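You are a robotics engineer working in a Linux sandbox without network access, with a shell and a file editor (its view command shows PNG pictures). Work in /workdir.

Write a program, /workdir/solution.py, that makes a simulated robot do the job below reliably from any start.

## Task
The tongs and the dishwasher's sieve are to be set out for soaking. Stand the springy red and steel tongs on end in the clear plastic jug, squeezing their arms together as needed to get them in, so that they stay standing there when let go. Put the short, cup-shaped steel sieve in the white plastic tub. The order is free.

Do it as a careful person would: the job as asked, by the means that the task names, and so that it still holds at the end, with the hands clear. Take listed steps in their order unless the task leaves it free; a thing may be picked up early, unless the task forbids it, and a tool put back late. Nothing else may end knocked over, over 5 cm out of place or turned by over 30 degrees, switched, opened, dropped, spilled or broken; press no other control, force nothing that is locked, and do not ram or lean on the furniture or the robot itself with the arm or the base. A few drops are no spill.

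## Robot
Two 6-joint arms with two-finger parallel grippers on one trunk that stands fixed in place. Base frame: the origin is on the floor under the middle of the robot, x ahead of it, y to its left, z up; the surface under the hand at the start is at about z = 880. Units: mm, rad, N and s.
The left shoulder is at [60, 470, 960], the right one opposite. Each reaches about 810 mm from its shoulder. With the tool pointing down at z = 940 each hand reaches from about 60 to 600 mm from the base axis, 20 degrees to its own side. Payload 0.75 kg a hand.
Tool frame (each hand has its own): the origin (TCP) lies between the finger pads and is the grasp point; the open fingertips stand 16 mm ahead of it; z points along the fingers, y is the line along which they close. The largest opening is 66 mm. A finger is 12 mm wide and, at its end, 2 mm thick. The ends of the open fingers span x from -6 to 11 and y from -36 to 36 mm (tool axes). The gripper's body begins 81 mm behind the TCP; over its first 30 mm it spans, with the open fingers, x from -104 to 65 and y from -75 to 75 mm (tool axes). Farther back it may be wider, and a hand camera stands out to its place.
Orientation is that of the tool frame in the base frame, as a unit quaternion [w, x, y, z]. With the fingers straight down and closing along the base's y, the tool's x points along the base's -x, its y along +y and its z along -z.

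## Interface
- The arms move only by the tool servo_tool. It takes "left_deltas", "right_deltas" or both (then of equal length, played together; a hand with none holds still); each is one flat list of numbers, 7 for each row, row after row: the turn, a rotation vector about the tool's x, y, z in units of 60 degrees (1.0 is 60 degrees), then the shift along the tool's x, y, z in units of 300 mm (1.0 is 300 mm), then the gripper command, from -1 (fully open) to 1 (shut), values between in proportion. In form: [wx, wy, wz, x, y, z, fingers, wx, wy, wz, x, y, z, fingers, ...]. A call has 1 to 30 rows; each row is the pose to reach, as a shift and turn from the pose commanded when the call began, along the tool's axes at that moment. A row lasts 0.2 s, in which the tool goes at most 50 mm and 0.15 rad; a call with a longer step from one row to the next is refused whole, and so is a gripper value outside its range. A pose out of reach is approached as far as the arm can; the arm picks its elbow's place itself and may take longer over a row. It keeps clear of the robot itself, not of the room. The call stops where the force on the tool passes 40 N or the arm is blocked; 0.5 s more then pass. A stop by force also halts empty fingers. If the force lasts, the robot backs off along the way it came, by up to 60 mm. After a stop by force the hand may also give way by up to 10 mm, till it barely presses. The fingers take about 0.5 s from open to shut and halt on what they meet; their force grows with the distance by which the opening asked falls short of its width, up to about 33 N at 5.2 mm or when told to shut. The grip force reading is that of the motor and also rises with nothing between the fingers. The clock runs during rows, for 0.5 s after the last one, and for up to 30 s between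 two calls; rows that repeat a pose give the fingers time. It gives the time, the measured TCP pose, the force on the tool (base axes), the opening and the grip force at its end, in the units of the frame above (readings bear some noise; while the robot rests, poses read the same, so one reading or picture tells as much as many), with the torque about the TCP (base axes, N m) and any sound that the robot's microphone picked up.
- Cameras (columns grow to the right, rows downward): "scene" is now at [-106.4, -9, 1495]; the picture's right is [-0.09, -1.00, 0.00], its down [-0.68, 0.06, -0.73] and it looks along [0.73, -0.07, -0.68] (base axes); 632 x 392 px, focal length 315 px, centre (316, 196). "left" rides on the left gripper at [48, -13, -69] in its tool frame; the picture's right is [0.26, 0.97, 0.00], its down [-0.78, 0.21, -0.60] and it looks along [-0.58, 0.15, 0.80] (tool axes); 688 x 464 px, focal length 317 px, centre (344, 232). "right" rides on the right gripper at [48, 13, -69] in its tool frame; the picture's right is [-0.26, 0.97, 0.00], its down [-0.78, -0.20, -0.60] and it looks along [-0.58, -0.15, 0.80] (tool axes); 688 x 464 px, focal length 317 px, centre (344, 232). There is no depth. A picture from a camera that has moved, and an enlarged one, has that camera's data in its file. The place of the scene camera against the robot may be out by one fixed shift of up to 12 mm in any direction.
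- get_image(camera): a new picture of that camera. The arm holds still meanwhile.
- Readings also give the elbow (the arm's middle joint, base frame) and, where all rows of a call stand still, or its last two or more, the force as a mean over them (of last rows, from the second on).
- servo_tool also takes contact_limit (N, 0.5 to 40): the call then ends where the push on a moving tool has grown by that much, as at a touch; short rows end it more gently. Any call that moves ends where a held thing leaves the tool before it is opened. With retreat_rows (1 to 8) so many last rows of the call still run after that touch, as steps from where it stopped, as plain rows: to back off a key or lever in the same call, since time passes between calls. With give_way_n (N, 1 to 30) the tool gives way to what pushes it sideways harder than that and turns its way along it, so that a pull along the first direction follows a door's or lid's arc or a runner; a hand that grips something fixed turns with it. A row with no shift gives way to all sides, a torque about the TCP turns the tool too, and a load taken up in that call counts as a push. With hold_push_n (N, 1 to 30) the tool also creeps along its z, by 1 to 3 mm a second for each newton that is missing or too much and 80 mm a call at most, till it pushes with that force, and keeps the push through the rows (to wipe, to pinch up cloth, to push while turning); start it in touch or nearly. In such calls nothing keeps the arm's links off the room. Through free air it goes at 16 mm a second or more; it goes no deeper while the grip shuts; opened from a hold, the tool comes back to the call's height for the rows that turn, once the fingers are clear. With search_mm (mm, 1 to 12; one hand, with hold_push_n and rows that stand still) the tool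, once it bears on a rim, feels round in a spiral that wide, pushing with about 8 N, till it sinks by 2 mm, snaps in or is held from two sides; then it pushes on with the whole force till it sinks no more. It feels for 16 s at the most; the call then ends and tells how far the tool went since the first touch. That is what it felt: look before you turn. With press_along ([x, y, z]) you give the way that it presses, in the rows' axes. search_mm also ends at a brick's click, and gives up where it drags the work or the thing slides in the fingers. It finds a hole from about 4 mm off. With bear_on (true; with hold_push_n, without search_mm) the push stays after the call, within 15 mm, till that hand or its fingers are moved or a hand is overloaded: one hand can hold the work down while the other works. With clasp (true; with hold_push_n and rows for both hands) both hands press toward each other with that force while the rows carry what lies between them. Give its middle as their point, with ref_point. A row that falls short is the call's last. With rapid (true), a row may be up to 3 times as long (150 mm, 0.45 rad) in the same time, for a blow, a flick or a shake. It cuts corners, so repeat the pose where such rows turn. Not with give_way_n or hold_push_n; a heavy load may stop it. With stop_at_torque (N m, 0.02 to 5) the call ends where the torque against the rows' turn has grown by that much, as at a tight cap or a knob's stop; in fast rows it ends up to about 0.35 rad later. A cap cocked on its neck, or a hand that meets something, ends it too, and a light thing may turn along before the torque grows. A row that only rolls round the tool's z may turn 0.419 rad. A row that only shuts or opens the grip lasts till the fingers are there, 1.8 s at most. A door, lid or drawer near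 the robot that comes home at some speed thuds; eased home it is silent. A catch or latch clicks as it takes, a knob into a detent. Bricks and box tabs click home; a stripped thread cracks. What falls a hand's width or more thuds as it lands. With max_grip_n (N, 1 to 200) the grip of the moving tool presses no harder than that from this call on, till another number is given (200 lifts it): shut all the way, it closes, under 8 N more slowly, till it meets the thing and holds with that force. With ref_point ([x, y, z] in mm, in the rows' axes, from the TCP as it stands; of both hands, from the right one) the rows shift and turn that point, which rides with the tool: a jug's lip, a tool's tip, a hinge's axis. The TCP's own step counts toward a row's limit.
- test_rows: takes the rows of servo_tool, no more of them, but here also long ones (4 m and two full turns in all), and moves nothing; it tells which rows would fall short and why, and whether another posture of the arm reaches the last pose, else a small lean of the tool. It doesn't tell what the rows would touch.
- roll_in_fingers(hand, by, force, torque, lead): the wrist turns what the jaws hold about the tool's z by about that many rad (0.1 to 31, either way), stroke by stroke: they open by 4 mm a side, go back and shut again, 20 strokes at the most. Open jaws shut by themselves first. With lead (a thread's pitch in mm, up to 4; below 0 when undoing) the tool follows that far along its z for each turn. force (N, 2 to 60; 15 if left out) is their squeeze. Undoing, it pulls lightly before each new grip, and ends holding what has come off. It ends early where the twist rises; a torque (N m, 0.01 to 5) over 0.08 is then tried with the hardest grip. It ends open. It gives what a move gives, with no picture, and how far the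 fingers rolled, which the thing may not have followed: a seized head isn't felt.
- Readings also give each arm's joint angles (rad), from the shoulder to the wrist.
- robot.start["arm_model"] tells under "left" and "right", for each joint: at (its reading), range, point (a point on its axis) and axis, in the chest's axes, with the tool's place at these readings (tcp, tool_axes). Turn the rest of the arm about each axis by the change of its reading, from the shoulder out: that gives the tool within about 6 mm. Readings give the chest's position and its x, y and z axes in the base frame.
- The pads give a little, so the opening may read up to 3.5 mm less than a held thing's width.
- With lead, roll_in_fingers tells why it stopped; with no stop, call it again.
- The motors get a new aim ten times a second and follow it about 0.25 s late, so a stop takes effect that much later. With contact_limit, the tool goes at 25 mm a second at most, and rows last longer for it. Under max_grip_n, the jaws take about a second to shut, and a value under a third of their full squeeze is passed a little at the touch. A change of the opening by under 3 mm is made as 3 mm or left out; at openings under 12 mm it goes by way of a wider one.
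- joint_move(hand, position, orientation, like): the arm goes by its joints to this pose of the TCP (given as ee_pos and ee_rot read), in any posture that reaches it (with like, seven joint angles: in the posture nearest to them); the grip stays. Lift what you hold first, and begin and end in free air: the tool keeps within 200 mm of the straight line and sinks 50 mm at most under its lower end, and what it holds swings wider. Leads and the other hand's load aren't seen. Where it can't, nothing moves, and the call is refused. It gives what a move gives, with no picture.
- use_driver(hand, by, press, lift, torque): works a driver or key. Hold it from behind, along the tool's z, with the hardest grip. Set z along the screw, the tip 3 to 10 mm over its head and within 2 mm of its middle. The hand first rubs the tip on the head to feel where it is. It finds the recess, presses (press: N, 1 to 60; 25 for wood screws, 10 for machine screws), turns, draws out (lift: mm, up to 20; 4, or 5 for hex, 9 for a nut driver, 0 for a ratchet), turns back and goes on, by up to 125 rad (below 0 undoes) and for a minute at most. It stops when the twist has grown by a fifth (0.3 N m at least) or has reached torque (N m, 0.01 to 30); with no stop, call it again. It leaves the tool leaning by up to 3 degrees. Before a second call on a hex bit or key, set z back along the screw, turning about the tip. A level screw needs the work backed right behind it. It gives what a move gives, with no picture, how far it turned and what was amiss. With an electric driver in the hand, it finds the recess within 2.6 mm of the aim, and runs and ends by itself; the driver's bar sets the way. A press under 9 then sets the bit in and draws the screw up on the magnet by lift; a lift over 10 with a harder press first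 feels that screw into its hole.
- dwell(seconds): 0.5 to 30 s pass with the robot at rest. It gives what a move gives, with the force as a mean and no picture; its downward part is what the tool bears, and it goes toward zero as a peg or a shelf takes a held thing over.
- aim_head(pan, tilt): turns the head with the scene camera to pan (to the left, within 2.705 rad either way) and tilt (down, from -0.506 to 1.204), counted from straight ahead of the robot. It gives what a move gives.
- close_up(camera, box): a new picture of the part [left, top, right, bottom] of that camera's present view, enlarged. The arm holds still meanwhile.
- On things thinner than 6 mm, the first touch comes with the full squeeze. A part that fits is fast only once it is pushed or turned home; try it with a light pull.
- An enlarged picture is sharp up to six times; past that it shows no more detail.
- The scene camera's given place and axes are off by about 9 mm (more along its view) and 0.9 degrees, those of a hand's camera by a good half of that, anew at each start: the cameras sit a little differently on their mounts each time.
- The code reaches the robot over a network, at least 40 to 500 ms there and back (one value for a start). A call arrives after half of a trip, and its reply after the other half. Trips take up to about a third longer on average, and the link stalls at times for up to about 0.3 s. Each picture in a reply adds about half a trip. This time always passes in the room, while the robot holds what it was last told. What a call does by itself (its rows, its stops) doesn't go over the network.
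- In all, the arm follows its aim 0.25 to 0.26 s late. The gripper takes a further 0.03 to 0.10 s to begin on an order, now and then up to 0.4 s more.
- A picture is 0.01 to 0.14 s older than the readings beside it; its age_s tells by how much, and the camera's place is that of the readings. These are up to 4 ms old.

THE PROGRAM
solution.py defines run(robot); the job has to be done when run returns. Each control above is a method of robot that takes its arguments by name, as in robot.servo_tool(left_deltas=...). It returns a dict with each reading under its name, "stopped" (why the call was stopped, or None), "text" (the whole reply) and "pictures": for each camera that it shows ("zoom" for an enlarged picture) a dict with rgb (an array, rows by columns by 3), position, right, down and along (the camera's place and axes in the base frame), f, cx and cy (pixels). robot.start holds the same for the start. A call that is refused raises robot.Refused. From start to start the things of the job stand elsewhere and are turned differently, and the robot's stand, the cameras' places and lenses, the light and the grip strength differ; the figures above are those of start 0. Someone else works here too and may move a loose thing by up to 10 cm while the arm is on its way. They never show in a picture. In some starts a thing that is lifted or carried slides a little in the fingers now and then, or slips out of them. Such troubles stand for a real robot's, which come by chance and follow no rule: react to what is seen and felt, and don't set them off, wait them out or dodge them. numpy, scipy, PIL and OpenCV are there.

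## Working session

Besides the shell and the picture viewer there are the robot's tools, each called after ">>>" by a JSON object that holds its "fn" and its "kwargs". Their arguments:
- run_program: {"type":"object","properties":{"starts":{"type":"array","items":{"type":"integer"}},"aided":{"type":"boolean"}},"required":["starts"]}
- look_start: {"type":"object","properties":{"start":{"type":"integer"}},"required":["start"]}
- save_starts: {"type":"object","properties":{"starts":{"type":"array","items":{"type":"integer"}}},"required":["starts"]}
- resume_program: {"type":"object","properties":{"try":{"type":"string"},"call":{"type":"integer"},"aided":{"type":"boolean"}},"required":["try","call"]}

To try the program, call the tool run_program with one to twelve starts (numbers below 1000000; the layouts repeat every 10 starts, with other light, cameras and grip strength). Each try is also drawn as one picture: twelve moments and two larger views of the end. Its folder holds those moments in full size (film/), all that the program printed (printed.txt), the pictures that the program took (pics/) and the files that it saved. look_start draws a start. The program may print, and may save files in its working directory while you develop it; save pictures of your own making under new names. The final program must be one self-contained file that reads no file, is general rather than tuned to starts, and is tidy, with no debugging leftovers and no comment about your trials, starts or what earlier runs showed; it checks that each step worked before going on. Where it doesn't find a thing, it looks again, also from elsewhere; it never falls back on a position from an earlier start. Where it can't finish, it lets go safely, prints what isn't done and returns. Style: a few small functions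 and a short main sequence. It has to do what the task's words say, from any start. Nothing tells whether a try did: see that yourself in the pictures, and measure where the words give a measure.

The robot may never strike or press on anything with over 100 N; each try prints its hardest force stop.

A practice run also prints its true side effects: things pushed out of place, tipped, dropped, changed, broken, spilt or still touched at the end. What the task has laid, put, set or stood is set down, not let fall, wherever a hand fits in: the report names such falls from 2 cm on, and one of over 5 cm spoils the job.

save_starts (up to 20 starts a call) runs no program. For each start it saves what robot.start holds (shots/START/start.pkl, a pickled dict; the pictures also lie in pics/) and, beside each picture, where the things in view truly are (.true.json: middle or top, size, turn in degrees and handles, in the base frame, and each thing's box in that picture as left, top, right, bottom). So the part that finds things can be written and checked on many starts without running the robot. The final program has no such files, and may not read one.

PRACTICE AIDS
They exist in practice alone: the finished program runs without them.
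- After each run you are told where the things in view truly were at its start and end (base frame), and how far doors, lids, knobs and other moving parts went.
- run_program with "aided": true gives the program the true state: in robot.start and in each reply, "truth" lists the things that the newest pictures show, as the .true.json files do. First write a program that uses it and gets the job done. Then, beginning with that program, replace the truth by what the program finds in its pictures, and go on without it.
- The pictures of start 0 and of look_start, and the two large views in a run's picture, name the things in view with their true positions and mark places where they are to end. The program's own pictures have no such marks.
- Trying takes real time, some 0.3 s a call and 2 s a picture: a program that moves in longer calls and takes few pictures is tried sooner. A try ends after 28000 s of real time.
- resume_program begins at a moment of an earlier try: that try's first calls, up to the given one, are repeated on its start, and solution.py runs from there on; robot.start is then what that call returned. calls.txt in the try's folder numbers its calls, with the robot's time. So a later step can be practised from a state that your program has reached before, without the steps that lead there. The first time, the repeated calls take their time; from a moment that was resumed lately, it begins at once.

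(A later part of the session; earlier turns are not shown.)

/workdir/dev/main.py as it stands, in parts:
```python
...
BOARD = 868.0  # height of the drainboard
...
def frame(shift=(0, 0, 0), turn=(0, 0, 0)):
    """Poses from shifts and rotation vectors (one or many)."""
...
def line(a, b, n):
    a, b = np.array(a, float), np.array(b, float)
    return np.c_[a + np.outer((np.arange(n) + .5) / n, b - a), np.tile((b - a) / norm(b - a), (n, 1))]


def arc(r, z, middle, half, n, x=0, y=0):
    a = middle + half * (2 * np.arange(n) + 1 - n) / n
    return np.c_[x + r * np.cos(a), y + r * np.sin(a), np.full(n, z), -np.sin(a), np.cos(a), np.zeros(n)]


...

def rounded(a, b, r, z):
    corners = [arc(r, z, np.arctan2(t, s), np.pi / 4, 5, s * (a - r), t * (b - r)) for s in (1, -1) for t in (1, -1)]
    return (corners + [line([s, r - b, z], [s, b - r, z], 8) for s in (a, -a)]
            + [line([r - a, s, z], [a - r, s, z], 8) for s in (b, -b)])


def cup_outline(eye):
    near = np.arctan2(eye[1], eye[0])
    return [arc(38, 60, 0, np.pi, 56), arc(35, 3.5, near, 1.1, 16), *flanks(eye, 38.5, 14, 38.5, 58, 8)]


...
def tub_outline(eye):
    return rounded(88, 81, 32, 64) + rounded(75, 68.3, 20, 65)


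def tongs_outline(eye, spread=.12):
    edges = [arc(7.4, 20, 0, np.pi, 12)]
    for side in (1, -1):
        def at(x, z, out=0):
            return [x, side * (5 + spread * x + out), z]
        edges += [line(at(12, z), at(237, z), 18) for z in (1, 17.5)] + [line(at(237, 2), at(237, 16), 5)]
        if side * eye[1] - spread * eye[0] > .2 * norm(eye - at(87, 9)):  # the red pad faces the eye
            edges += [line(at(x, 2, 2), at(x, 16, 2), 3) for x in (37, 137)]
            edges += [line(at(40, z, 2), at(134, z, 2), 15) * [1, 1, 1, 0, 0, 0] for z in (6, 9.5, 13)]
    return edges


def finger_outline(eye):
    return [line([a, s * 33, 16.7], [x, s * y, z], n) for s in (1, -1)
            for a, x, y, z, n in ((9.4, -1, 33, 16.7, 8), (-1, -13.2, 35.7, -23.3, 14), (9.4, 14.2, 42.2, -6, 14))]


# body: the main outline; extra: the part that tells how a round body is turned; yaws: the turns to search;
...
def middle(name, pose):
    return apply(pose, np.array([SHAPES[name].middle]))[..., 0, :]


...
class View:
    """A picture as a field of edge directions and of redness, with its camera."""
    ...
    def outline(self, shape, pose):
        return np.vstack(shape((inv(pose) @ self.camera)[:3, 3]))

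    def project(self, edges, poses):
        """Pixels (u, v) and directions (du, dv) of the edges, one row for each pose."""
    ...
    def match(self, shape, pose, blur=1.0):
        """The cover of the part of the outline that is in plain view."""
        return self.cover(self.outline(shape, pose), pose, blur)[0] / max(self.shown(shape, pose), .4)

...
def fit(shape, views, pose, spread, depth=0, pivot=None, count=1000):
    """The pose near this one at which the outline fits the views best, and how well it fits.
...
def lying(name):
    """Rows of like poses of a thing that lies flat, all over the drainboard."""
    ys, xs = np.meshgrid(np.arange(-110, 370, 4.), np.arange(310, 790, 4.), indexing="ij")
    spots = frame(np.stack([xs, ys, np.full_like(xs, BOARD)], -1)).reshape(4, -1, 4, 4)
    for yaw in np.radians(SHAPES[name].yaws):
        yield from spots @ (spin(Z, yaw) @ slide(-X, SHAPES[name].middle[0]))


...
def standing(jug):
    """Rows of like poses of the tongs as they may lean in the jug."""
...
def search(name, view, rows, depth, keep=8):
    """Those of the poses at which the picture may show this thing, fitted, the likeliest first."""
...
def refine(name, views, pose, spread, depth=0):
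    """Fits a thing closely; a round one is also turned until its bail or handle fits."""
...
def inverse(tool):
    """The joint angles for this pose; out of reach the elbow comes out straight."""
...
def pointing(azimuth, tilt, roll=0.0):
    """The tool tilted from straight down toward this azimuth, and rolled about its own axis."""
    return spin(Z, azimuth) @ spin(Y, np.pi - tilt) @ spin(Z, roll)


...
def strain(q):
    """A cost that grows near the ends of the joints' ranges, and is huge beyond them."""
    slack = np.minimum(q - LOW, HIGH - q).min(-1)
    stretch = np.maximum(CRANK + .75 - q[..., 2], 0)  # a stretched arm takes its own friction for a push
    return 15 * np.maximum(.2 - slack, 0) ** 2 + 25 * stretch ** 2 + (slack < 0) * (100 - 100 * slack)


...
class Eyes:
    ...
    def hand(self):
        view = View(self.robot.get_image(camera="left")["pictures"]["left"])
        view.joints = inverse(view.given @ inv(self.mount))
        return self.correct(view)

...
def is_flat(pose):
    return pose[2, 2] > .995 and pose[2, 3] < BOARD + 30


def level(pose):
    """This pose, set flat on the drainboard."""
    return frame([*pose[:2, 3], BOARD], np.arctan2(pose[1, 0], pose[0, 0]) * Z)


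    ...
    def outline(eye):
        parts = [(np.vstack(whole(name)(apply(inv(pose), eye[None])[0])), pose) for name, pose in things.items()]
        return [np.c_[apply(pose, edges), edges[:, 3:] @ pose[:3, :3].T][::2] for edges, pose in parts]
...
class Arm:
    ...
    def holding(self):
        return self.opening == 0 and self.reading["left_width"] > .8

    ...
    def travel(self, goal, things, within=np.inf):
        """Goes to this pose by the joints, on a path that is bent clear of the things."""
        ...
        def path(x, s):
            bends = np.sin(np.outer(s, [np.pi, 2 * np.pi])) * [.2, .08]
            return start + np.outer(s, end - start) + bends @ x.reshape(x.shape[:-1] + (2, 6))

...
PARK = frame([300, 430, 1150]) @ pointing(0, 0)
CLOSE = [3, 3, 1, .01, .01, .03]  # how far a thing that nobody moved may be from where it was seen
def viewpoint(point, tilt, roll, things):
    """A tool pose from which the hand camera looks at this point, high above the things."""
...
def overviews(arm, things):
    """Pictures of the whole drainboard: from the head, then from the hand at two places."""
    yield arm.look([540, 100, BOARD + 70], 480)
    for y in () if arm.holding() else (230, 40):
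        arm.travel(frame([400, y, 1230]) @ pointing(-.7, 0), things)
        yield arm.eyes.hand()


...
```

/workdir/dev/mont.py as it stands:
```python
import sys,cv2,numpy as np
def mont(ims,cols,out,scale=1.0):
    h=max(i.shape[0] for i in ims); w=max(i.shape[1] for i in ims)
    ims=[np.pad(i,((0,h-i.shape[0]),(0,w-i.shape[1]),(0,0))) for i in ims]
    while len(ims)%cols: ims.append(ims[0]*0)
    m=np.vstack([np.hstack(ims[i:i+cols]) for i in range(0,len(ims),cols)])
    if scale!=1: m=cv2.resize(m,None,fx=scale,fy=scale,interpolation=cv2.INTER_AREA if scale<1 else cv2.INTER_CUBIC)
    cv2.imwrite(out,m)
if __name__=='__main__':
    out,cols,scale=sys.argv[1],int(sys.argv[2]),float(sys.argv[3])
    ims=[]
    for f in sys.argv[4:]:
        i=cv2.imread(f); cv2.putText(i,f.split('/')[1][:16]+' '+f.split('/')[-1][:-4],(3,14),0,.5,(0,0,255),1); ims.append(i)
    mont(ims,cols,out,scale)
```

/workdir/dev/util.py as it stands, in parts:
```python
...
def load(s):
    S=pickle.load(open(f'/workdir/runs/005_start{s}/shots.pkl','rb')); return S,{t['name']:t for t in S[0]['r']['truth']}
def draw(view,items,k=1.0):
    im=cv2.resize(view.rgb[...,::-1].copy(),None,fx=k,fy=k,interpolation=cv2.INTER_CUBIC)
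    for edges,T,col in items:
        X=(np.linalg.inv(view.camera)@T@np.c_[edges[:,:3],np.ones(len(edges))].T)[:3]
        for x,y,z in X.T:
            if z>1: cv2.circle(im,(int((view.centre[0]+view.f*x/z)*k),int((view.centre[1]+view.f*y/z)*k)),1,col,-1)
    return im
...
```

```bash
cd /workdir/dev; cat > t_tub2.py <<'E'
import pickle,numpy as np,cv2,main as M
D=pickle.load(open('tubs.pkl','rb')); best={}
for v in D:
    if v['lat']<35 and v['q']>best.get(v['s'],{'q':0})['q']: best[v['s']]=v
L=sorted(best.values(),key=lambda v:v['q']); print([(v['s'][-2:],v['q']) for v in L])
ims=[]
for v in L[:4]+L[10::9][:5]:
    V=M.View(v['pic']); V.camera=v['camera']
    u,w=V.project(V.outline(M.tub_outline,v['pose']),v['pose'])[:2]
    cx,cy=int(u.mean()),int(w.mean())+20
    im=cv2.getRectSubPix(v['pic']['rgb'][...,::-1].copy(),(320,260),(cx,cy)); im=cv2.resize(im,None,fx=1.3,fy=1.3)
    cv2.putText(im,v['s'][-2:]+' %.2f'%v['q'],(5,20),0,.6,(0,0,255),2); ims.append(im)
ims+=[ims[0]*0]*(-len(ims)%3)
cv2.imwrite('a.png',np.vstack([np.hstack(ims[i:i+3]) for i in range(0,len(ims),3)]))
E
python3 t_tub2.py
```

```text
[('57', 0.56), ('30', 0.7), ('27', 0.81), ('31', 0.84), ('39', 0.84), ('29', 0.86), ('35', 0.87), ('45', 0.87), ('49', 0.87), ('38', 0.88), ('42', 0.88), ('53', 0.88), ('55', 0.88), ('32', 0.89), ('37', 0.89), ('48', 0.89), ('51', 0.89), ('47', 0.9), ('52', 0.9), ('28', 0.91), ('33', 0.91), ('44', 0.91), ('41', 0.91), ('43', 0.91), ('50', 0.91), ('54', 0.91), ('58', 0.91), ('21', 0.92), ('24', 0.92), ('34', 0.92), ('40', 0.92), ('36', 0.93), ('46', 0.93)]
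```

View /workdir/dev/a.png

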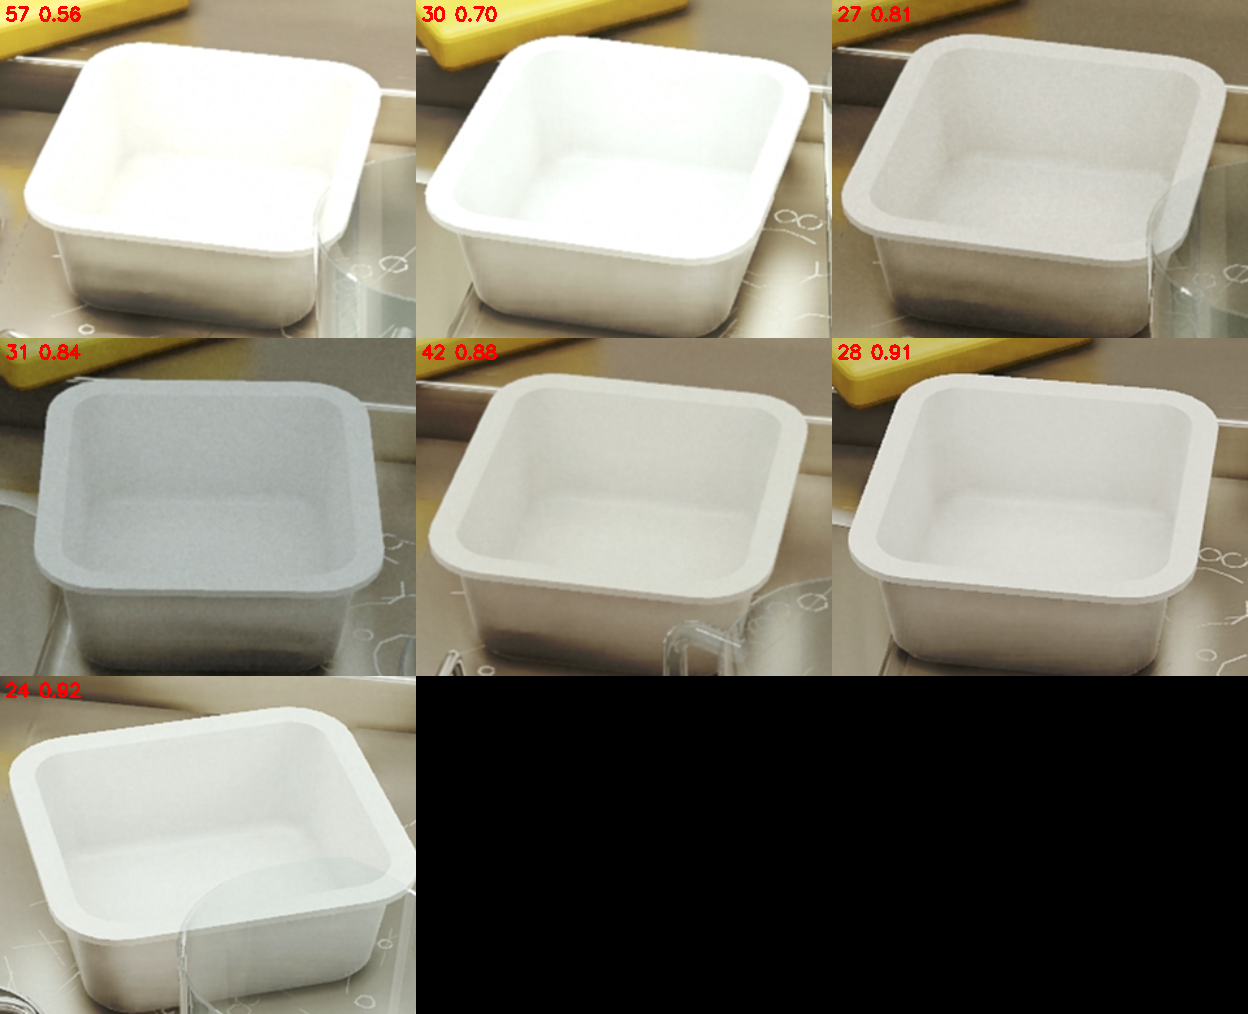

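```bash
cd /workdir/dev; cat ../runs/014_start57/pics/004_zoom.json | head -c 600; echo; cat > t_tub3.py <<'E'
import pickle,numpy as np,cv2,main as M
from main import *
D=pickle.load(open('tubs.pkl','rb')); best={}
for v in D:
    if v['lat']<35 and v['q']>best.get(v['s'],{'q':0})['q']: best[v['s']]=v
T=list(best.values()); F=[v for v in D if v['lat']>=35]
for v in T+F: v['V']=View(v['pic']); v['V'].camera=v['camera']
def foot(eye,a,b,r,z):
    e=np.vstack(rounded(a,b,r,z)); n=np.c_[e[:,4],-e[:,3]]; n*=np.sign((n*e[:,:2]).sum(1))[:,None]
    return e[n@eye[:2]>.3*norm(eye[:2])]
res=[]
for a in range(62,76,2):
  for r in (15,22):
    for z in (0,2,4):
        sc=[v['V'].match(lambda eye:[foot(eye,a,a-6.7,r,z)],v['pose']) for v in T]; res.append((np.mean(sc),a,r,z))
print(sorted(res)[-6:]); _,a,r,z=max(res)
for nm,sh in dict(old=tub_outline,outer=lambda e:rounded(88,81,32,64),third=lambda e:rounded(88,81,32,64)+[np.vstack(rounded(75,68.3,20,65))[::3]],
   foot=lambda e:rounded(88,81,32,64)+[np.vstack(rounded(75,68.3,20,65))[::3],foot(e,a,a-6.7,r,z)]).items():
    t=[fit(sh,[v['V']],v['pose'],CLOSE,12,count=400)[1] for v in T]; f=[fit(sh,[v['V']],v['pose'],CLOSE,12,count=400)[1] for v in F]
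    print(nm,np.round(sorted(t)[:5],2),np.median(t).round(2),np.round(sorted(f)[-5:],2))
E
python3 t_tub3.py
```

```text
{"position": [-108.0, 17.0, 1494.1], "right": [0.1688, -0.9856, 0.0], "down": [-0.6789, -0.1163, -0.7249], "along": [0.7145, 0.1224, -0.6888], "f": 563.7, "cx": 297.7, "cy": 226.6, "age_s": 0.127}
[(np.float64(0.7813282366675), 68, 22, 0), (np.float64(0.8074030441510188), 70, 22, 4), (np.float64(0.8208648516149696), 70, 15, 0), (np.float64(0.8447952949696155), 74, 22, 2), (np.float64(0.8472390483482102), 72, 22, 0), (np.float64(0.862336686655223), 74, 22, 0)]
old [0.56 0.7  0.81 0.84 0.84] 0.89 [0.53 0.55 0.55 0.58 0.6 ]
outer [0.95 0.96 0.97 0.97 0.97] 0.98 [0.68 0.68 0.7  0.72 1.  ]
third [0.73 0.84 0.88 0.9  0.9 ] 0.93 [0.57 0.61 0.64 0.65 0.93]
foot [0.76 0.84 0.86 0.86 0.87] 0.92 [0.6  0.6  0.6  0.63 0.66]
```

```bash
cd /workdir/dev; cat > qs2.py <<'E'
import sys,glob,pickle,numpy as np,collections,itertools
sys.path.insert(0,'/workdir/dev'); import main as M
FULL={'tongs':'serving tongs','jug':'dosing jug','sieve':'tank sieve','tub':'food tub'}
R=collections.defaultdict(list)
for run in sys.argv[1:]:
  for d in sorted(glob.glob(f'/workdir/runs/{run}_start*')):
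    vs=pickle.load(open(d+'/views.pkl','rb'))
    for tag,g in itertools.groupby(vs,key=lambda v:v['tag'].split()[0]):
        if not tag.startswith('confirm_'): continue
        n=tag[8:]; t=[-1];f=[0]; g=list(g)
        for v in g:
            c=np.array(v['T'][FULL[n]]['centre']); m=M.middle(n,v['pose']); ray=m-v['camera'][:3,3]; ray/=np.linalg.norm(ray)
            e=m-c; lat=np.linalg.norm(e-ray*(e@ray)); (t if lat<(45 if n=='jug' else 35) else f).append(float(v['tag'].split()[1]))
        st='first' if g[0]['n']<13 else ('standing' if c[2]>960 else 'later')
        R[n,st].append((round(max(t)-max(f),2),max(t),max(f),d.split('start')[1],g[0]['n']))
for k in sorted(R):
    L=sorted(R[k]); print(k,len(L),' '.join(f"{t}/{f}({s}#{n})" for _,t,f,s,n in L[:6]),'| lowest true',sorted(l[1] for l in L)[:6])
E
python3 qs2.py 010 011 012 014
```

```text
('jug', 'first') 34 0.69/0.59(30#7) 0.68/0.55(40#7) 0.74/0.51(39#7) 0.77/0.5(32#7) 0.8/0.53(24#7) 0.8/0.53(37#7) | lowest true [0.68, 0.69, 0.7, 0.74, 0.77, 0.77]
('jug', 'later') 237 0.63/0.52(44#77) 0.66/0.54(40#115) 0.66/0.52(40#127) 0.68/0.53(44#97) 0.68/0.51(40#103) 0.66/0.48(30#77) | lowest true [0.62, 0.62, 0.63, 0.66, 0.66, 0.66]
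('sieve', 'first') 37 0.93/0.71(45#1) 0.9/0.67(33#1) 0.9/0.66(21#1) 0.91/0.66(41#1) 0.93/0.68(35#1) 0.9/0.64(47#1) | lowest true [0.87, 0.87, 0.88, 0.88, 0.89, 0.89]
('sieve', 'later') 118 -1/0.64(24#252) -1/0.63(24#274) -1/0.6(24#263) 0.39/0.62(24#238) 0.72/0.63(24#201) 0.7/0.51(44#54) | lowest true [-1, -1, -1, 0.39, 0.7, 0.72]
('tongs', 'first') 34 0.89/0.79(44#10) 0.91/0.76(54#10) 0.89/0.73(44#10) 0.91/0.73(34#10) 0.88/0.69(27#10) 0.9/0.69(45#10) | lowest true [0.88, 0.88, 0.89, 0.89, 0.89, 0.9]
('tongs', 'later') 102 -1/0.79(54#100) -1/0.79(54#104) -1/0.78(54#112) -1/0.77(54#96) -1/0.77(54#108) -1/0.76(54#116) | lowest true [-1, -1, -1, -1, -1, -1]
('tongs', 'standing') 50 -1/0.8(44#231) -1/0.78(44#204) -1/0.77(44#234) -1/0.74(44#207) -1/0.73(44#213) -1/0.73(44#219) | lowest true [-1, -1, -1, -1, -1, -1]
('tub', 'first') 37 0.56/0.56(57#4) 0.55/0.44(57#12) 0.55/0.43(57#8) 0.7/0.43(30#4) 0.85/0.58(45#4) 0.81/0.5(27#4) | lowest true [0.55, 0.55, 0.56, 0.7, 0.81, 0.82]
('tub', 'later') 186 0.69/0.46(30#13) 0.81/0(27#13) 0.82/0(27#69) 0.82/0(39#13) 0.84/0(31#13) 0.84/0(39#63) | lowest true [0.69, 0.81, 0.82, 0.82, 0.84, 0.84]
```

```bash
cd /workdir; cat dev/t_p.py; grep -B1 PLACE runs/014_start50/log.txt | cut -c1-150 | grep fit; grep "truth serving" runs/014_start50/log.txt | head -8; python3 dev/mont.py dev/a.png 2 1 runs/014_start54/o100_* runs/014_start54/o99_* runs/014_start50/o07_* runs/011_start30/o07_* runs/014_start52/film/11* runs/014_start54/film/11*
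```

```text
from main import *
from util import *
import time
def desc(T):
    z=T[:3,2]; return f"az{np.degrees(np.arctan2(z[1],z[0])):.0f} t{np.degrees(np.arccos(-z[2])):.0f}"
for s in range(10):
    S,T=load(s); things={n:level(truth(n,T)) for n in SHAPES}
    for job in JOBS:
        t0=time.time(); g,way=plan(job,things); way=way@g; c=0; pick=things[job.name]@g; o=without(things,job.name); b=hand_balls(job.opening)
        print(s,job.name,f'cost {c:.1f}',desc(pick),'->',desc(way[0]),desc(way[-1]),'q',inverse(pick),inverse(way[0]),inverse(way[-1]),'room',clearance(np.array([pick,way[-1]]),b,o),f'{clearance(pick,b,things):.0f} x{pick[0,3]:.0f} {time.time()-t0:.1f}s')
        if job.name=='sieve': things['sieve']=way[-1]@inv(g)
[106] fit#21 check_place q=0.73 [0.93, 0.52] moved [ 1.1 -1.1  3.4] turn [-0.  -0.  -2.7] at [447.4  86.6 867. ]
[114] fit#23 check_place q=0.65 [0.88, 0.43] moved [ 1.3 -1.2  2.3] turn [-0.  -0.   0.1] at [447.5  86.5 866. ]
[180] fit#46 check_place q=0.28 [0.06, 0.51] moved [-30.    5.3   1.8] turn [-0.  -0.1  4.7] at [329.9 263.9 868.4]
[222] fit#59 check_place q=0.77 [0.94, 0.6] moved [ 0.6 -4.1 -1. ] turn [-0.   0.   0.1] at [475.5 247.4 866.6]
[225] fit#61 check_place q=0.81 [0.95, 0.68] moved [-2.2 -2.7 -0.4] turn [0. 0. 1.] at [472.7 248.8 867.1]
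[310] fit#76 check_place q=0.73 [0.57, 0.89] moved [-1.9  0.6  2.1] turn [ 0.  -0.   0.2] at [423.7 160.2 871.5]
[314] fit#78 check_place q=0.63 [0.44, 0.82] moved [ 2.9 -8.  -0.7] turn [0.  0.  0.5] at [428.5 151.5 868.7]
[343] fit#88 check_place q=0.68 [0.43, 0.94] moved [ 3.4 -6.9 -0.5] turn [-0.   0.   0.1] at [429.4 152.7 867.1]
[350] fit#90 check_place q=0.60 [0.4, 0.8] moved [ 2.3 -7.3  0.8] turn [ 0.  -0.   0.2] at [428.3 152.3 868.5]
[0]    truth serving tongs [336.0, 150.0, 877.0] -90.0 1 [867.0, 887.0]
[180]    truth serving tongs [423.0, 155.0, 877.0] -105.0 1 [867.0, 887.0]
[236]    truth serving tongs [434.0, 152.0, 877.0] -98.0 1 [868.0, 886.0]
[241]    truth serving tongs [435.0, 153.0, 983.0] -98.0 1 [973.0, 993.0]
[251]    truth serving tongs [457.0, 64.0, 884.0] -64.0 4 [868.0, 900.0]
[360]    truth serving tongs [471.0, 70.0, 884.0] -58.0 3 [868.0, 900.0]
[366]    truth serving tongs [472.0, 70.0, 992.0] -58.0 3 [977.0, 1007.0]
[375]    truth serving tongs [536.0, 56.0, 1074.0] -12.0 47 [1050.0, 1097.0]
```

View /workdir/dev/a.png

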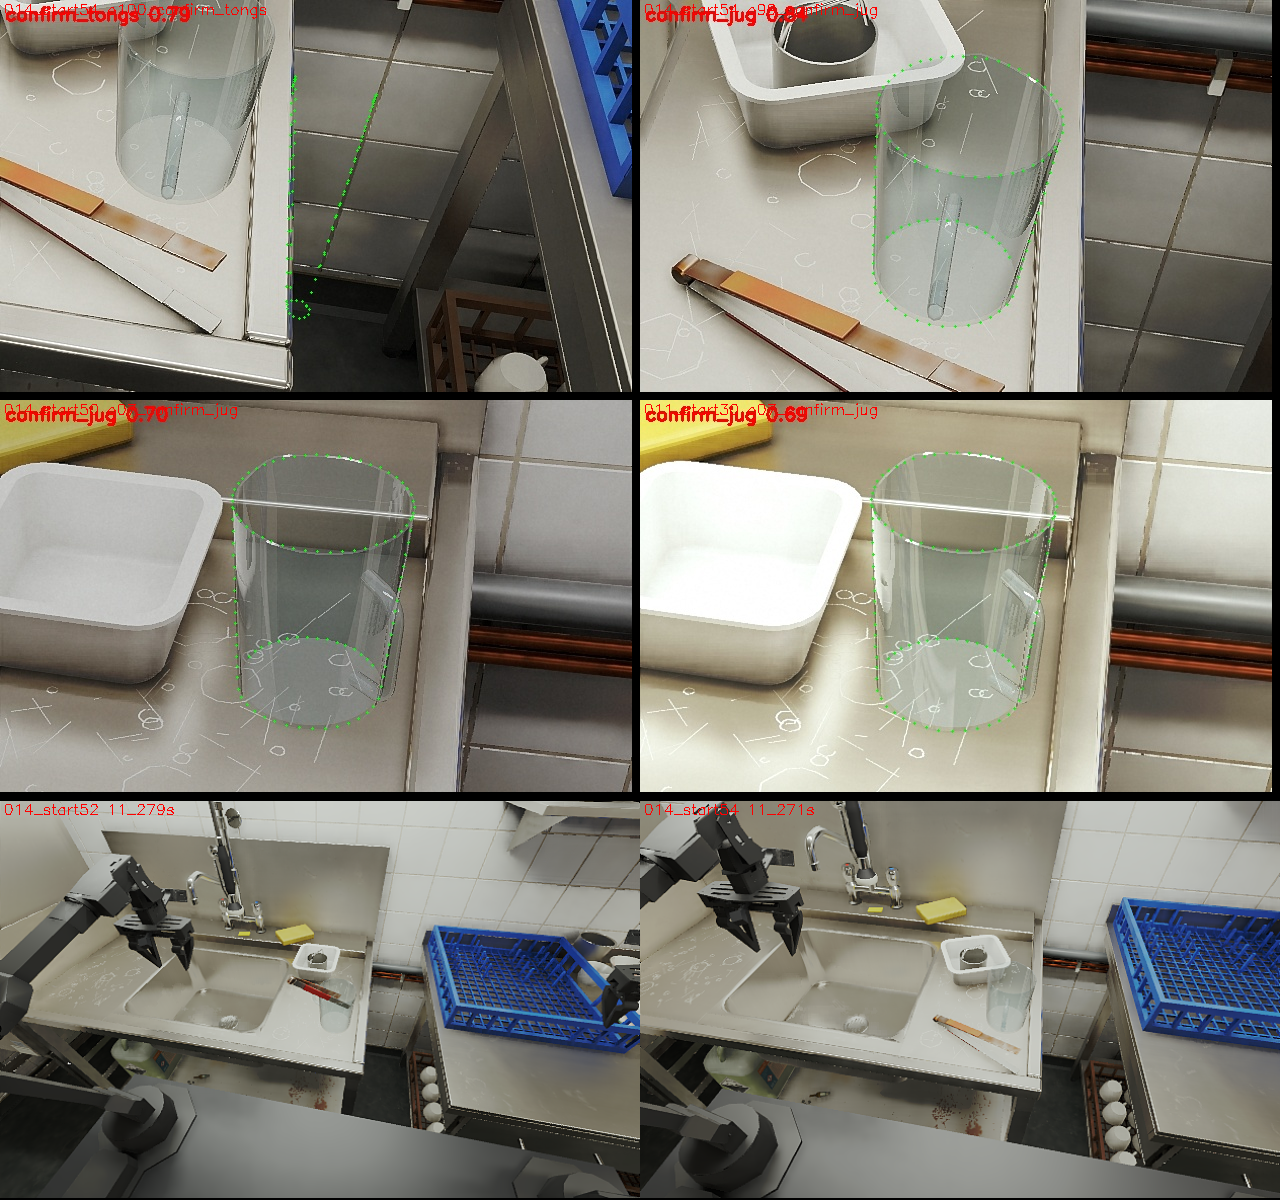

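```bash
cd /workdir/dev; cat > t_tg.py <<'E'
import sys,glob,pickle,numpy as np,itertools,collections
from main import *
import main as M
def new(zs,out,n):
  def f(eye, spread=.12):
    edges = [arc(7.4, 20, 0, np.pi, 12)]
    for side in (1, -1):
        def at(x, z, out=0):
            return [x, side * (5 + spread * x + out), z]
        edges += [line(at(12, z), at(237, z), 18) for z in (1, 17.5)] + [line(at(237, 2), at(237, 16), 5)]
        lim=.2 * norm(eye - at(87, 9))
        if side * eye[1] - spread * eye[0] > lim:
            edges += [line(at(x, 2, 2), at(x, 16, 2), 3) for x in (37, 137)]
            edges += [line(at(40, z, 2), at(134, z, 2), 15) * [1, 1, 1, 0, 0, 0] for z in (6, 9.5, 13)]
        elif abs(eye[1]) - spread * eye[0] <= lim:
            edges += [line(at(40, z, out), at(134, z, out), n) * [1, 1, 1, 0, 0, 0] for z in zs]
    return edges
  return f
G=collections.defaultdict(list)
for run in ('012','014'):
  for d in sorted(glob.glob(f'/workdir/runs/{run}_start*')):
    for v in pickle.load(open(d+'/views.pkl','rb')):
        tag,q=v['tag'].split(); q=float(q)
        if 'serving tongs' not in v['T']: continue
        c=np.array(v['T']['serving tongs']['centre']); m=middle('tongs',v['pose']); ray=m-v['camera'][:3,3]; ray/=norm(ray)
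        e=m-c; ok=norm(e-ray*(e@ray))<35
        k=None
        if tag=='confirm_tongs': k=('true' if c[2]<900 else 'stand') if ok and q>.6 else ('false' if not ok and q>.6 else None)
        elif tag in('pick','check_place') and ok and v['pose'][2,3]<880 and q>.5: k=tag+('_hand' if v['pic']['rgb'].shape[1]==688 else '')
        if k and len(G[k])<60:
            V=View(v['pic']); V.camera=v['camera']; V.clear=v['clear'].astype(np.float32); V.field*=V.clear[...,None]; G[k].append((V,v['pose']))
for nm,sh in dict(old=tongs_outline,a=new((15,),2,22),b=new((15,),3,22),c=new((9,),2.5,22),d=new((15,),2,40)).items():
    print(nm,' | '.join(f"{k} {np.round(np.percentile([V.match(sh,p) for V,p in g],[0,50,100]),2)}" for k,g in G.items()))
E
python3 t_tg.py
```

```text
old true [0.65 0.91 0.95] | false [0.61 0.68 0.79] | pick_hand [-0.25  0.91  0.99] | check_place [0.4  0.95 0.99] | check_place_hand [0.6  0.83 0.94] | stand [0.62 0.8  0.89]
a true [0.65 0.91 0.95] | false [0.42 0.46 0.67] | pick_hand [-0.21  0.81  0.97] | check_place [0.4  0.95 0.99] | check_place_hand [0.46 0.75 0.89] | stand [0.49 0.8  0.89]
b true [0.65 0.91 0.95] | false [0.42 0.46 0.67] | pick_hand [-0.21  0.87  0.96] | check_place [0.4  0.95 0.99] | check_place_hand [0.61 0.83 0.96] | stand [0.43 0.8  0.89]
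c true [0.65 0.91 0.95] | false [0.42 0.46 0.67] | pick_hand [-0.2   0.75  0.96] | check_place [0.4  0.95 0.99] | check_place_hand [0.38 0.7  0.87] | stand [0.45 0.8  0.89]
d true [0.65 0.91 0.95] | false [0.33 0.37 0.67] | pick_hand [-0.18  0.78  0.97] | check_place [0.4  0.95 0.99] | check_place_hand [0.39 0.71 0.9 ] | stand [0.43 0.8  0.89]
```

```bash
cd /workdir/dev; python3 - <<'E'
s=open('t_tg.py').read()
s=s.replace("for z in zs]","for z in 9+np.array(zs)*np.sign(eye[2]-9)]")
s=s[:s.index('for nm,sh')]+'''
for nm,sh in dict(old=tongs_outline,b=new((6,),3,22),c=new((7,),3,15),d=new((6,),3.5,15),e=new((7,),2.5,15)).items():
    print(nm,' | '.join(f"{k} {np.round(np.percentile([V.match(sh,p) for V,p in g],[0,50,100]),2)}" for k,g in G.items()))
    print('   ',np.round([V.match(sh,p) for V,p in G['stand']],2))
print([tuple(np.round((inv(p)@V.camera)[:3,3])) for V,p in G['stand'] if V.match(sh,p)<.65])
'''
open('t_tg.py','w').write(s)
E
python3 t_tg.py | sed 's/np.float64//g'
```

```text
old true [0.65 0.91 0.95] | false [0.61 0.68 0.79] | pick_hand [-0.25  0.91  0.99] | check_place [0.4  0.95 0.99] | check_place_hand [0.6  0.83 0.94] | stand [0.62 0.8  0.89]
    [0.79 0.62 0.76 0.75 0.89 0.84 0.83 0.81 0.73 0.72 0.85 0.8  0.86 0.86
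 0.85 0.81 0.78 0.71]
b true [0.65 0.91 0.95] | false [0.42 0.46 0.67] | pick_hand [-0.21  0.87  0.96] | check_place [0.4  0.95 0.99] | check_place_hand [0.61 0.83 0.96] | stand [0.43 0.8  0.89]
    [0.79 0.43 0.76 0.67 0.89 0.84 0.83 0.81 0.73 0.5  0.85 0.8  0.86 0.86
 0.85 0.81 0.78 0.48]
c true [0.65 0.91 0.95] | false [0.47 0.51 0.67] | pick_hand [-0.22  0.88  0.97] | check_place [0.4  0.95 0.99] | check_place_hand [0.62 0.83 0.96] | stand [0.48 0.8  0.89]
    [0.79 0.48 0.76 0.69 0.89 0.84 0.83 0.81 0.73 0.55 0.85 0.8  0.86 0.86
 0.85 0.81 0.78 0.54]
d true [0.65 0.91 0.95] | false [0.47 0.51 0.67] | pick_hand [-0.22  0.86  0.94] | check_place [0.4  0.95 0.99] | check_place_hand [0.62 0.81 0.96] | stand [0.47 0.8  0.89]
    [0.79 0.47 0.76 0.69 0.89 0.84 0.83 0.81 0.73 0.55 0.85 0.8  0.86 0.86
 0.85 0.81 0.78 0.54]
e true [0.65 0.91 0.95] | false [0.47 0.51 0.67] | pick_hand [-0.22  0.88  0.97] | check_place [0.4  0.95 0.99] | check_place_hand [0.62 0.83 0.94] | stand [0.49 0.8  0.89]
    [0.79 0.49 0.76 0.69 0.89 0.84 0.83 0.81 0.73 0.57 0.85 0.8  0.86 0.86
 0.85 0.81 0.78 0.55]
[((-558.0), (-45.0), (614.0)), ((-559.0), (-52.0), (579.0)), ((-599.0), (-69.0), (493.0))]
```

```bash
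cd /workdir/dev; python3 - <<'E'
s=open('t_tg.py').read()
s=s.replace("V=View(v['pic']);","V=View(v['pic']); V.rgb=v['pic']['rgb'];")
s=s[:s.index('for nm,sh')]+'''
from util import draw
sh=new((7,),3,15); ims=[]
for V,p in G['stand']:
    if V.match(sh,p)<.7:
        p2,q=fit(sh,[V],p,[3,3,3,.08,.03,.03],2); print(round(V.match(sh,p),2),round(q,2))
        u,w=V.project(V.outline(sh,p2),p2)[:2]; c=(float(u.mean()*2),float(w.mean()*2))
        ims.append(np.vstack([cv2.getRectSubPix(draw(V,it,2),(340,420),c) for it in ([],[(V.outline(sh,p2),p2,(0,255,0))])]))
cv2.imwrite('a.png',np.hstack(ims))
'''
open('t_tg2.py','w').write(s)
E
python3 t_tg2.py
```

```text
0.48 0.48
0.69 0.69
0.55 0.54
0.54 0.54
```

View /workdir/dev/a.png

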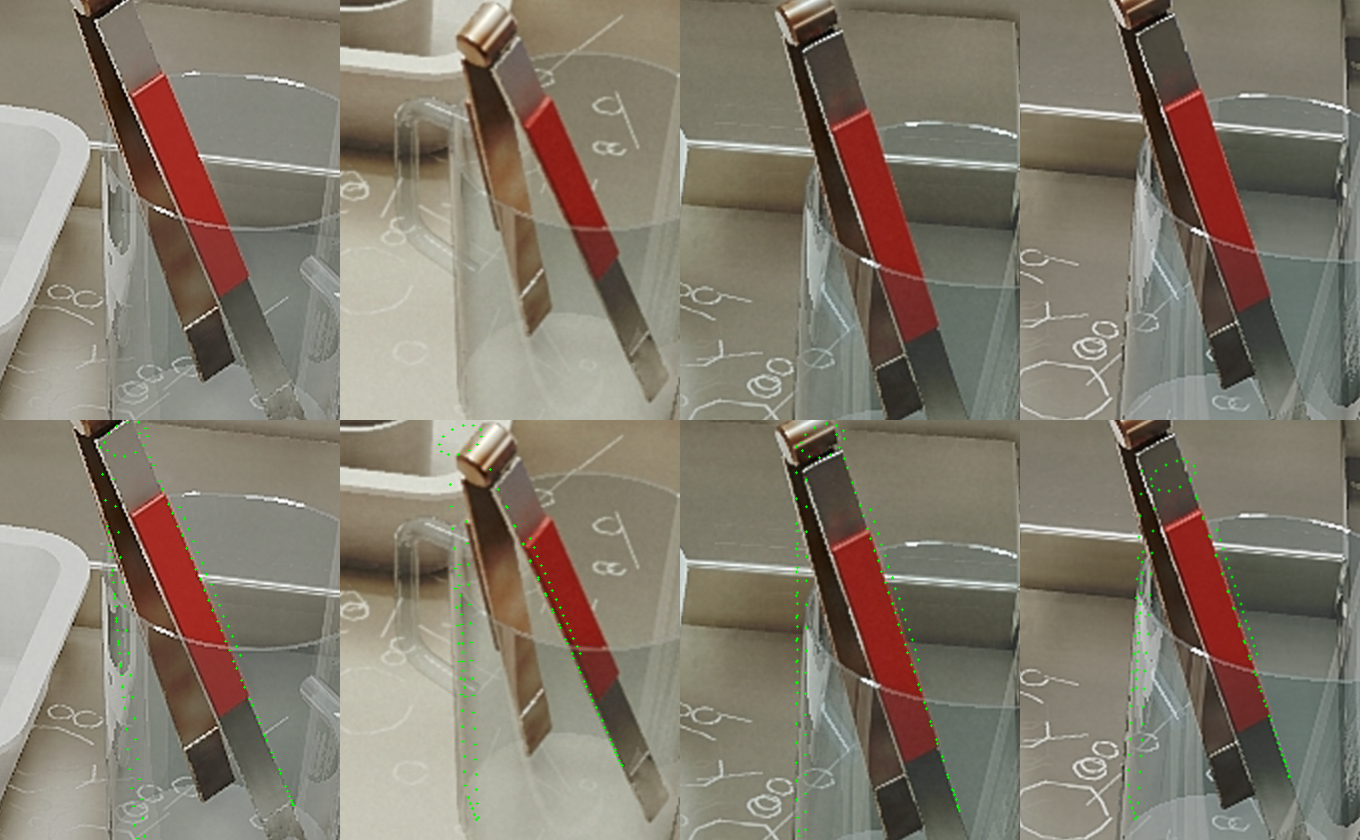

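```bash
cd /workdir/dev; python3 - <<'E'
s=open('main.py').read()
def rep(a,b):
    global s
    assert s.count(a)==1,a
    s=s.replace(a,b)
rep(s[s.index('def rounded('):s.index('def cup_outline')],'')
rep('''    return rounded(88, 81, 32, 64) + rounded(75, 68.3, 20, 65)
''','''    a, b, r, z = 56, 49, 32, 64
    corners = [arc(r, z, np.arctan2(t, s), np.pi / 4, 7, s * a, t * b) for s in (1, -1) for t in (1, -1)]
    return (corners + [line([x, -b, z], [x, b, z], 12) for x in (a + r, -a - r)]
            + [line([-a, y, z], [a, y, z], 12) for y in (b + r, -b - r)])
''')
rep(s[s.index('def tongs_outline('):s.index('def finger_outline')],'''def tongs_outline(eye, spread=.12):
    edges, red = [arc(7.4, 20, 0, np.pi, 12)], [1, 1, 1, 0, 0, 0]
    aside = spread * eye[0] + .2 * norm(eye - [87, 0, 9])  # from farther aside, a red pad shows its face
    for side in (1, -1):
        def at(x, z, out=0):
            return [x, side * (5 + spread * x + out), z]
        edges += [line(at(12, z), at(237, z), 18) for z in (1, 17.5)] + [line(at(237, 2), at(237, 16), 5)]
        if side * eye[1] > aside:
            edges += [line(at(x, 2, 2), at(x, 16, 2), 3) for x in (37, 137)]
            edges += [line(at(40, z, 2), at(134, z, 2), 15) * red for z in (6, 9.5, 13)]
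        elif abs(eye[1]) <= aside:
            z = 16 if eye[2] > 9 else 2
            edges += [line(at(40, z, 3), at(134, z, 3), 20) * red]
    return edges


''')
rep('''    for y in () if arm.holding() else (230, 40):
        arm.travel(frame([400, y, 1230]) @ pointing(-.7, 0), things)
        yield arm.eyes.hand()
''','''    for x in () if arm.holding() else (440, 640):
        arm.travel(viewpoint([x, 110, BOARD + 60], .4, 0, things), things)
        view = arm.eyes.hand()
        arm.travel(PARK, things)
        yield view
''')
open('main.py','w').write(s)
E
cat > t_st2.py <<'E'
import sys,glob,pickle,json,numpy as np,cv2
from main import *
from util import draw
ims=[]
for d in sorted(glob.glob('../runs/012_start*'))+sorted(glob.glob('../runs/011_start3[0-3]'))+sorted(glob.glob('../runs/014_start5[0358]')):
    vs=pickle.load(open(d+'/views.pkl','rb')); last=[v for v in vs if v['tag'].startswith('confirm_tongs')][-1]
    jugs=[v for v in vs if v['tag'].startswith('confirm_jug') and v['n']>last['n']-8]; jug=level(max(jugs,key=lambda v:v['tag'])['pose'])
    c=np.array(last['T']['serving tongs']['centre'])
    Z0=View(last['pic']); corr=inv(Z0.given)@last['camera']
    js=sorted(glob.glob(d+'/pics/*_zoom.json')); ov=[j for j in js[-5:] if json.load(open(j))['f']<650]
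    if not ov: print(d[-2:],'no overview',last['tag']); continue
    pic=json.load(open(ov[-1])); pic['rgb']=cv2.imread(ov[-1][:-4]+'png')[...,::-1]; V=View(pic); V.camera=V.given@corr
    zs=[v for v in vs if v['tag'].startswith('confirm_tongs') and v['n']>last['n']-4]; zv=min(zs,key=lambda v:norm(middle('tongs',v['pose'])-c))
    Zm=View(zv['pic']); Zm.camera=zv['camera']; Zm.rgb=zv['pic']['rgb']
    out=[]
    for p,q in search('tongs',V,chain(lying('tongs'),standing(jug)),2)[:3]:
        p2,q2=refine('tongs',[Zm],p,CLOSE if is_flat(p) else [3,3,3,.08,.03,.03],2); out.append((q2,q,norm(middle('tongs',p2)-c),p2))
    print(d[-2:],[v['tag'][-4:] for v in zs],' '.join(f'{q:.2f}>{q2:.2f}@{e:.0f}' for q2,q,e,_ in out),flush=True)
    p2=max(out,key=lambda o:o[0])[3]; u,w=Zm.project(Zm.outline(tongs_outline,p2),p2)[:2]
    ims.append(cv2.getRectSubPix(draw(Zm,[(Zm.outline(tongs_outline,p2),p2,(0,255,0))]),(220,300),(float(np.clip(u.mean(),0,600)),float(np.clip(w.mean(),0,380)))))
ims+=[ims[0]*0]*(-len(ims)%6)
cv2.imwrite('a.png',np.vstack([np.hstack(ims[i:i+6]) for i in range(0,len(ims),6)]))
for x in (440,640):
    T=viewpoint([x,110,BOARD+60],.4,0,{}); print(T[:3,3],strain(inverse(T)))
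E
time python3 t_st2.py
```

```text
35 ['0.44', '0.79', '0.56', '0.65'] 0.78>0.76@21 0.63>0.61@294 0.62>0.65@304
40 ['0.60', '0.59', '0.62', '0.62'] 0.76>0.75@29 0.68>0.75@29 0.61>0.65@248
41 ['0.76'] 0.74>0.71@13 0.74>0.73@27 0.63>0.59@167
42 ['0.38', '0.75', '0.60', '0.59'] 0.82>0.80@18 0.67>0.63@323 0.65>0.69@20
43 ['0.36', '0.89', '0.51', '0.59'] 0.83>0.87@13 0.56>0.49@215 0.56>0.51@151
44 ['0.48', '0.84', '0.63', '0.57'] 0.81>0.84@12 0.58>0.63@15 0.54>0.50@156
45 ['0.40', '0.83', '0.68', '0.70'] 0.84>0.82@27 0.67>0.71@10 0.60>0.54@139
46 ['0.37', '0.81', '0.50', '0.49'] 0.87>0.82@16 0.56>0.50@198 0.53>0.52@164
48 ['0.73', '0.72', '0.85', '0.36'] 0.77>0.87@23 0.70>0.77@25 0.63>0.47@9
49 ['0.41', '0.80', '0.57', '0.48'] 0.82>0.82@20 0.59>0.63@332 0.57>0.58@8
30 ['0.39', '0.74', '0.64', '0.64'] 0.77>0.73@16 0.64>0.65@249 0.56>0.42@2
31 ['0.49', '0.80', '0.58', '0.51'] 0.82>0.79@14 0.57>0.45@152 0.54>0.50@179
32 ['0.48', '0.86', '0.44', '0.51'] 0.88>0.88@22 0.60>0.61@334 0.59>0.58@31
33 ['0.38', '0.88', '0.61', '0.34'] 0.85>0.86@21 0.55>0.48@143 0.55>0.51@216
50 ['0.43', '0.86', '0.63', '0.70'] 0.76>0.83@30 0.68>0.72@27 0.61>0.44@15
53 ['0.05', '0.85', '0.52', '0.48'] 0.84>0.85@14 0.53>0.40@32 0.52>0.48@164
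55 ['0.23', '0.81', '0.78', '0.60'] 0.87>0.81@10 0.83>0.77@16 0.62>0.63@375
58 ['0.36', '0.71', '0.51', '0.44'] 0.83>0.84@19 0.63>0.54@23 0.60>0.42@175
[ 325.1  186.2 1070.1] 0.0
[ 512.1  161.5 1070.1] 0.0
real	1m47.498s
user	3m22.336s
sys	0m3.586s
```

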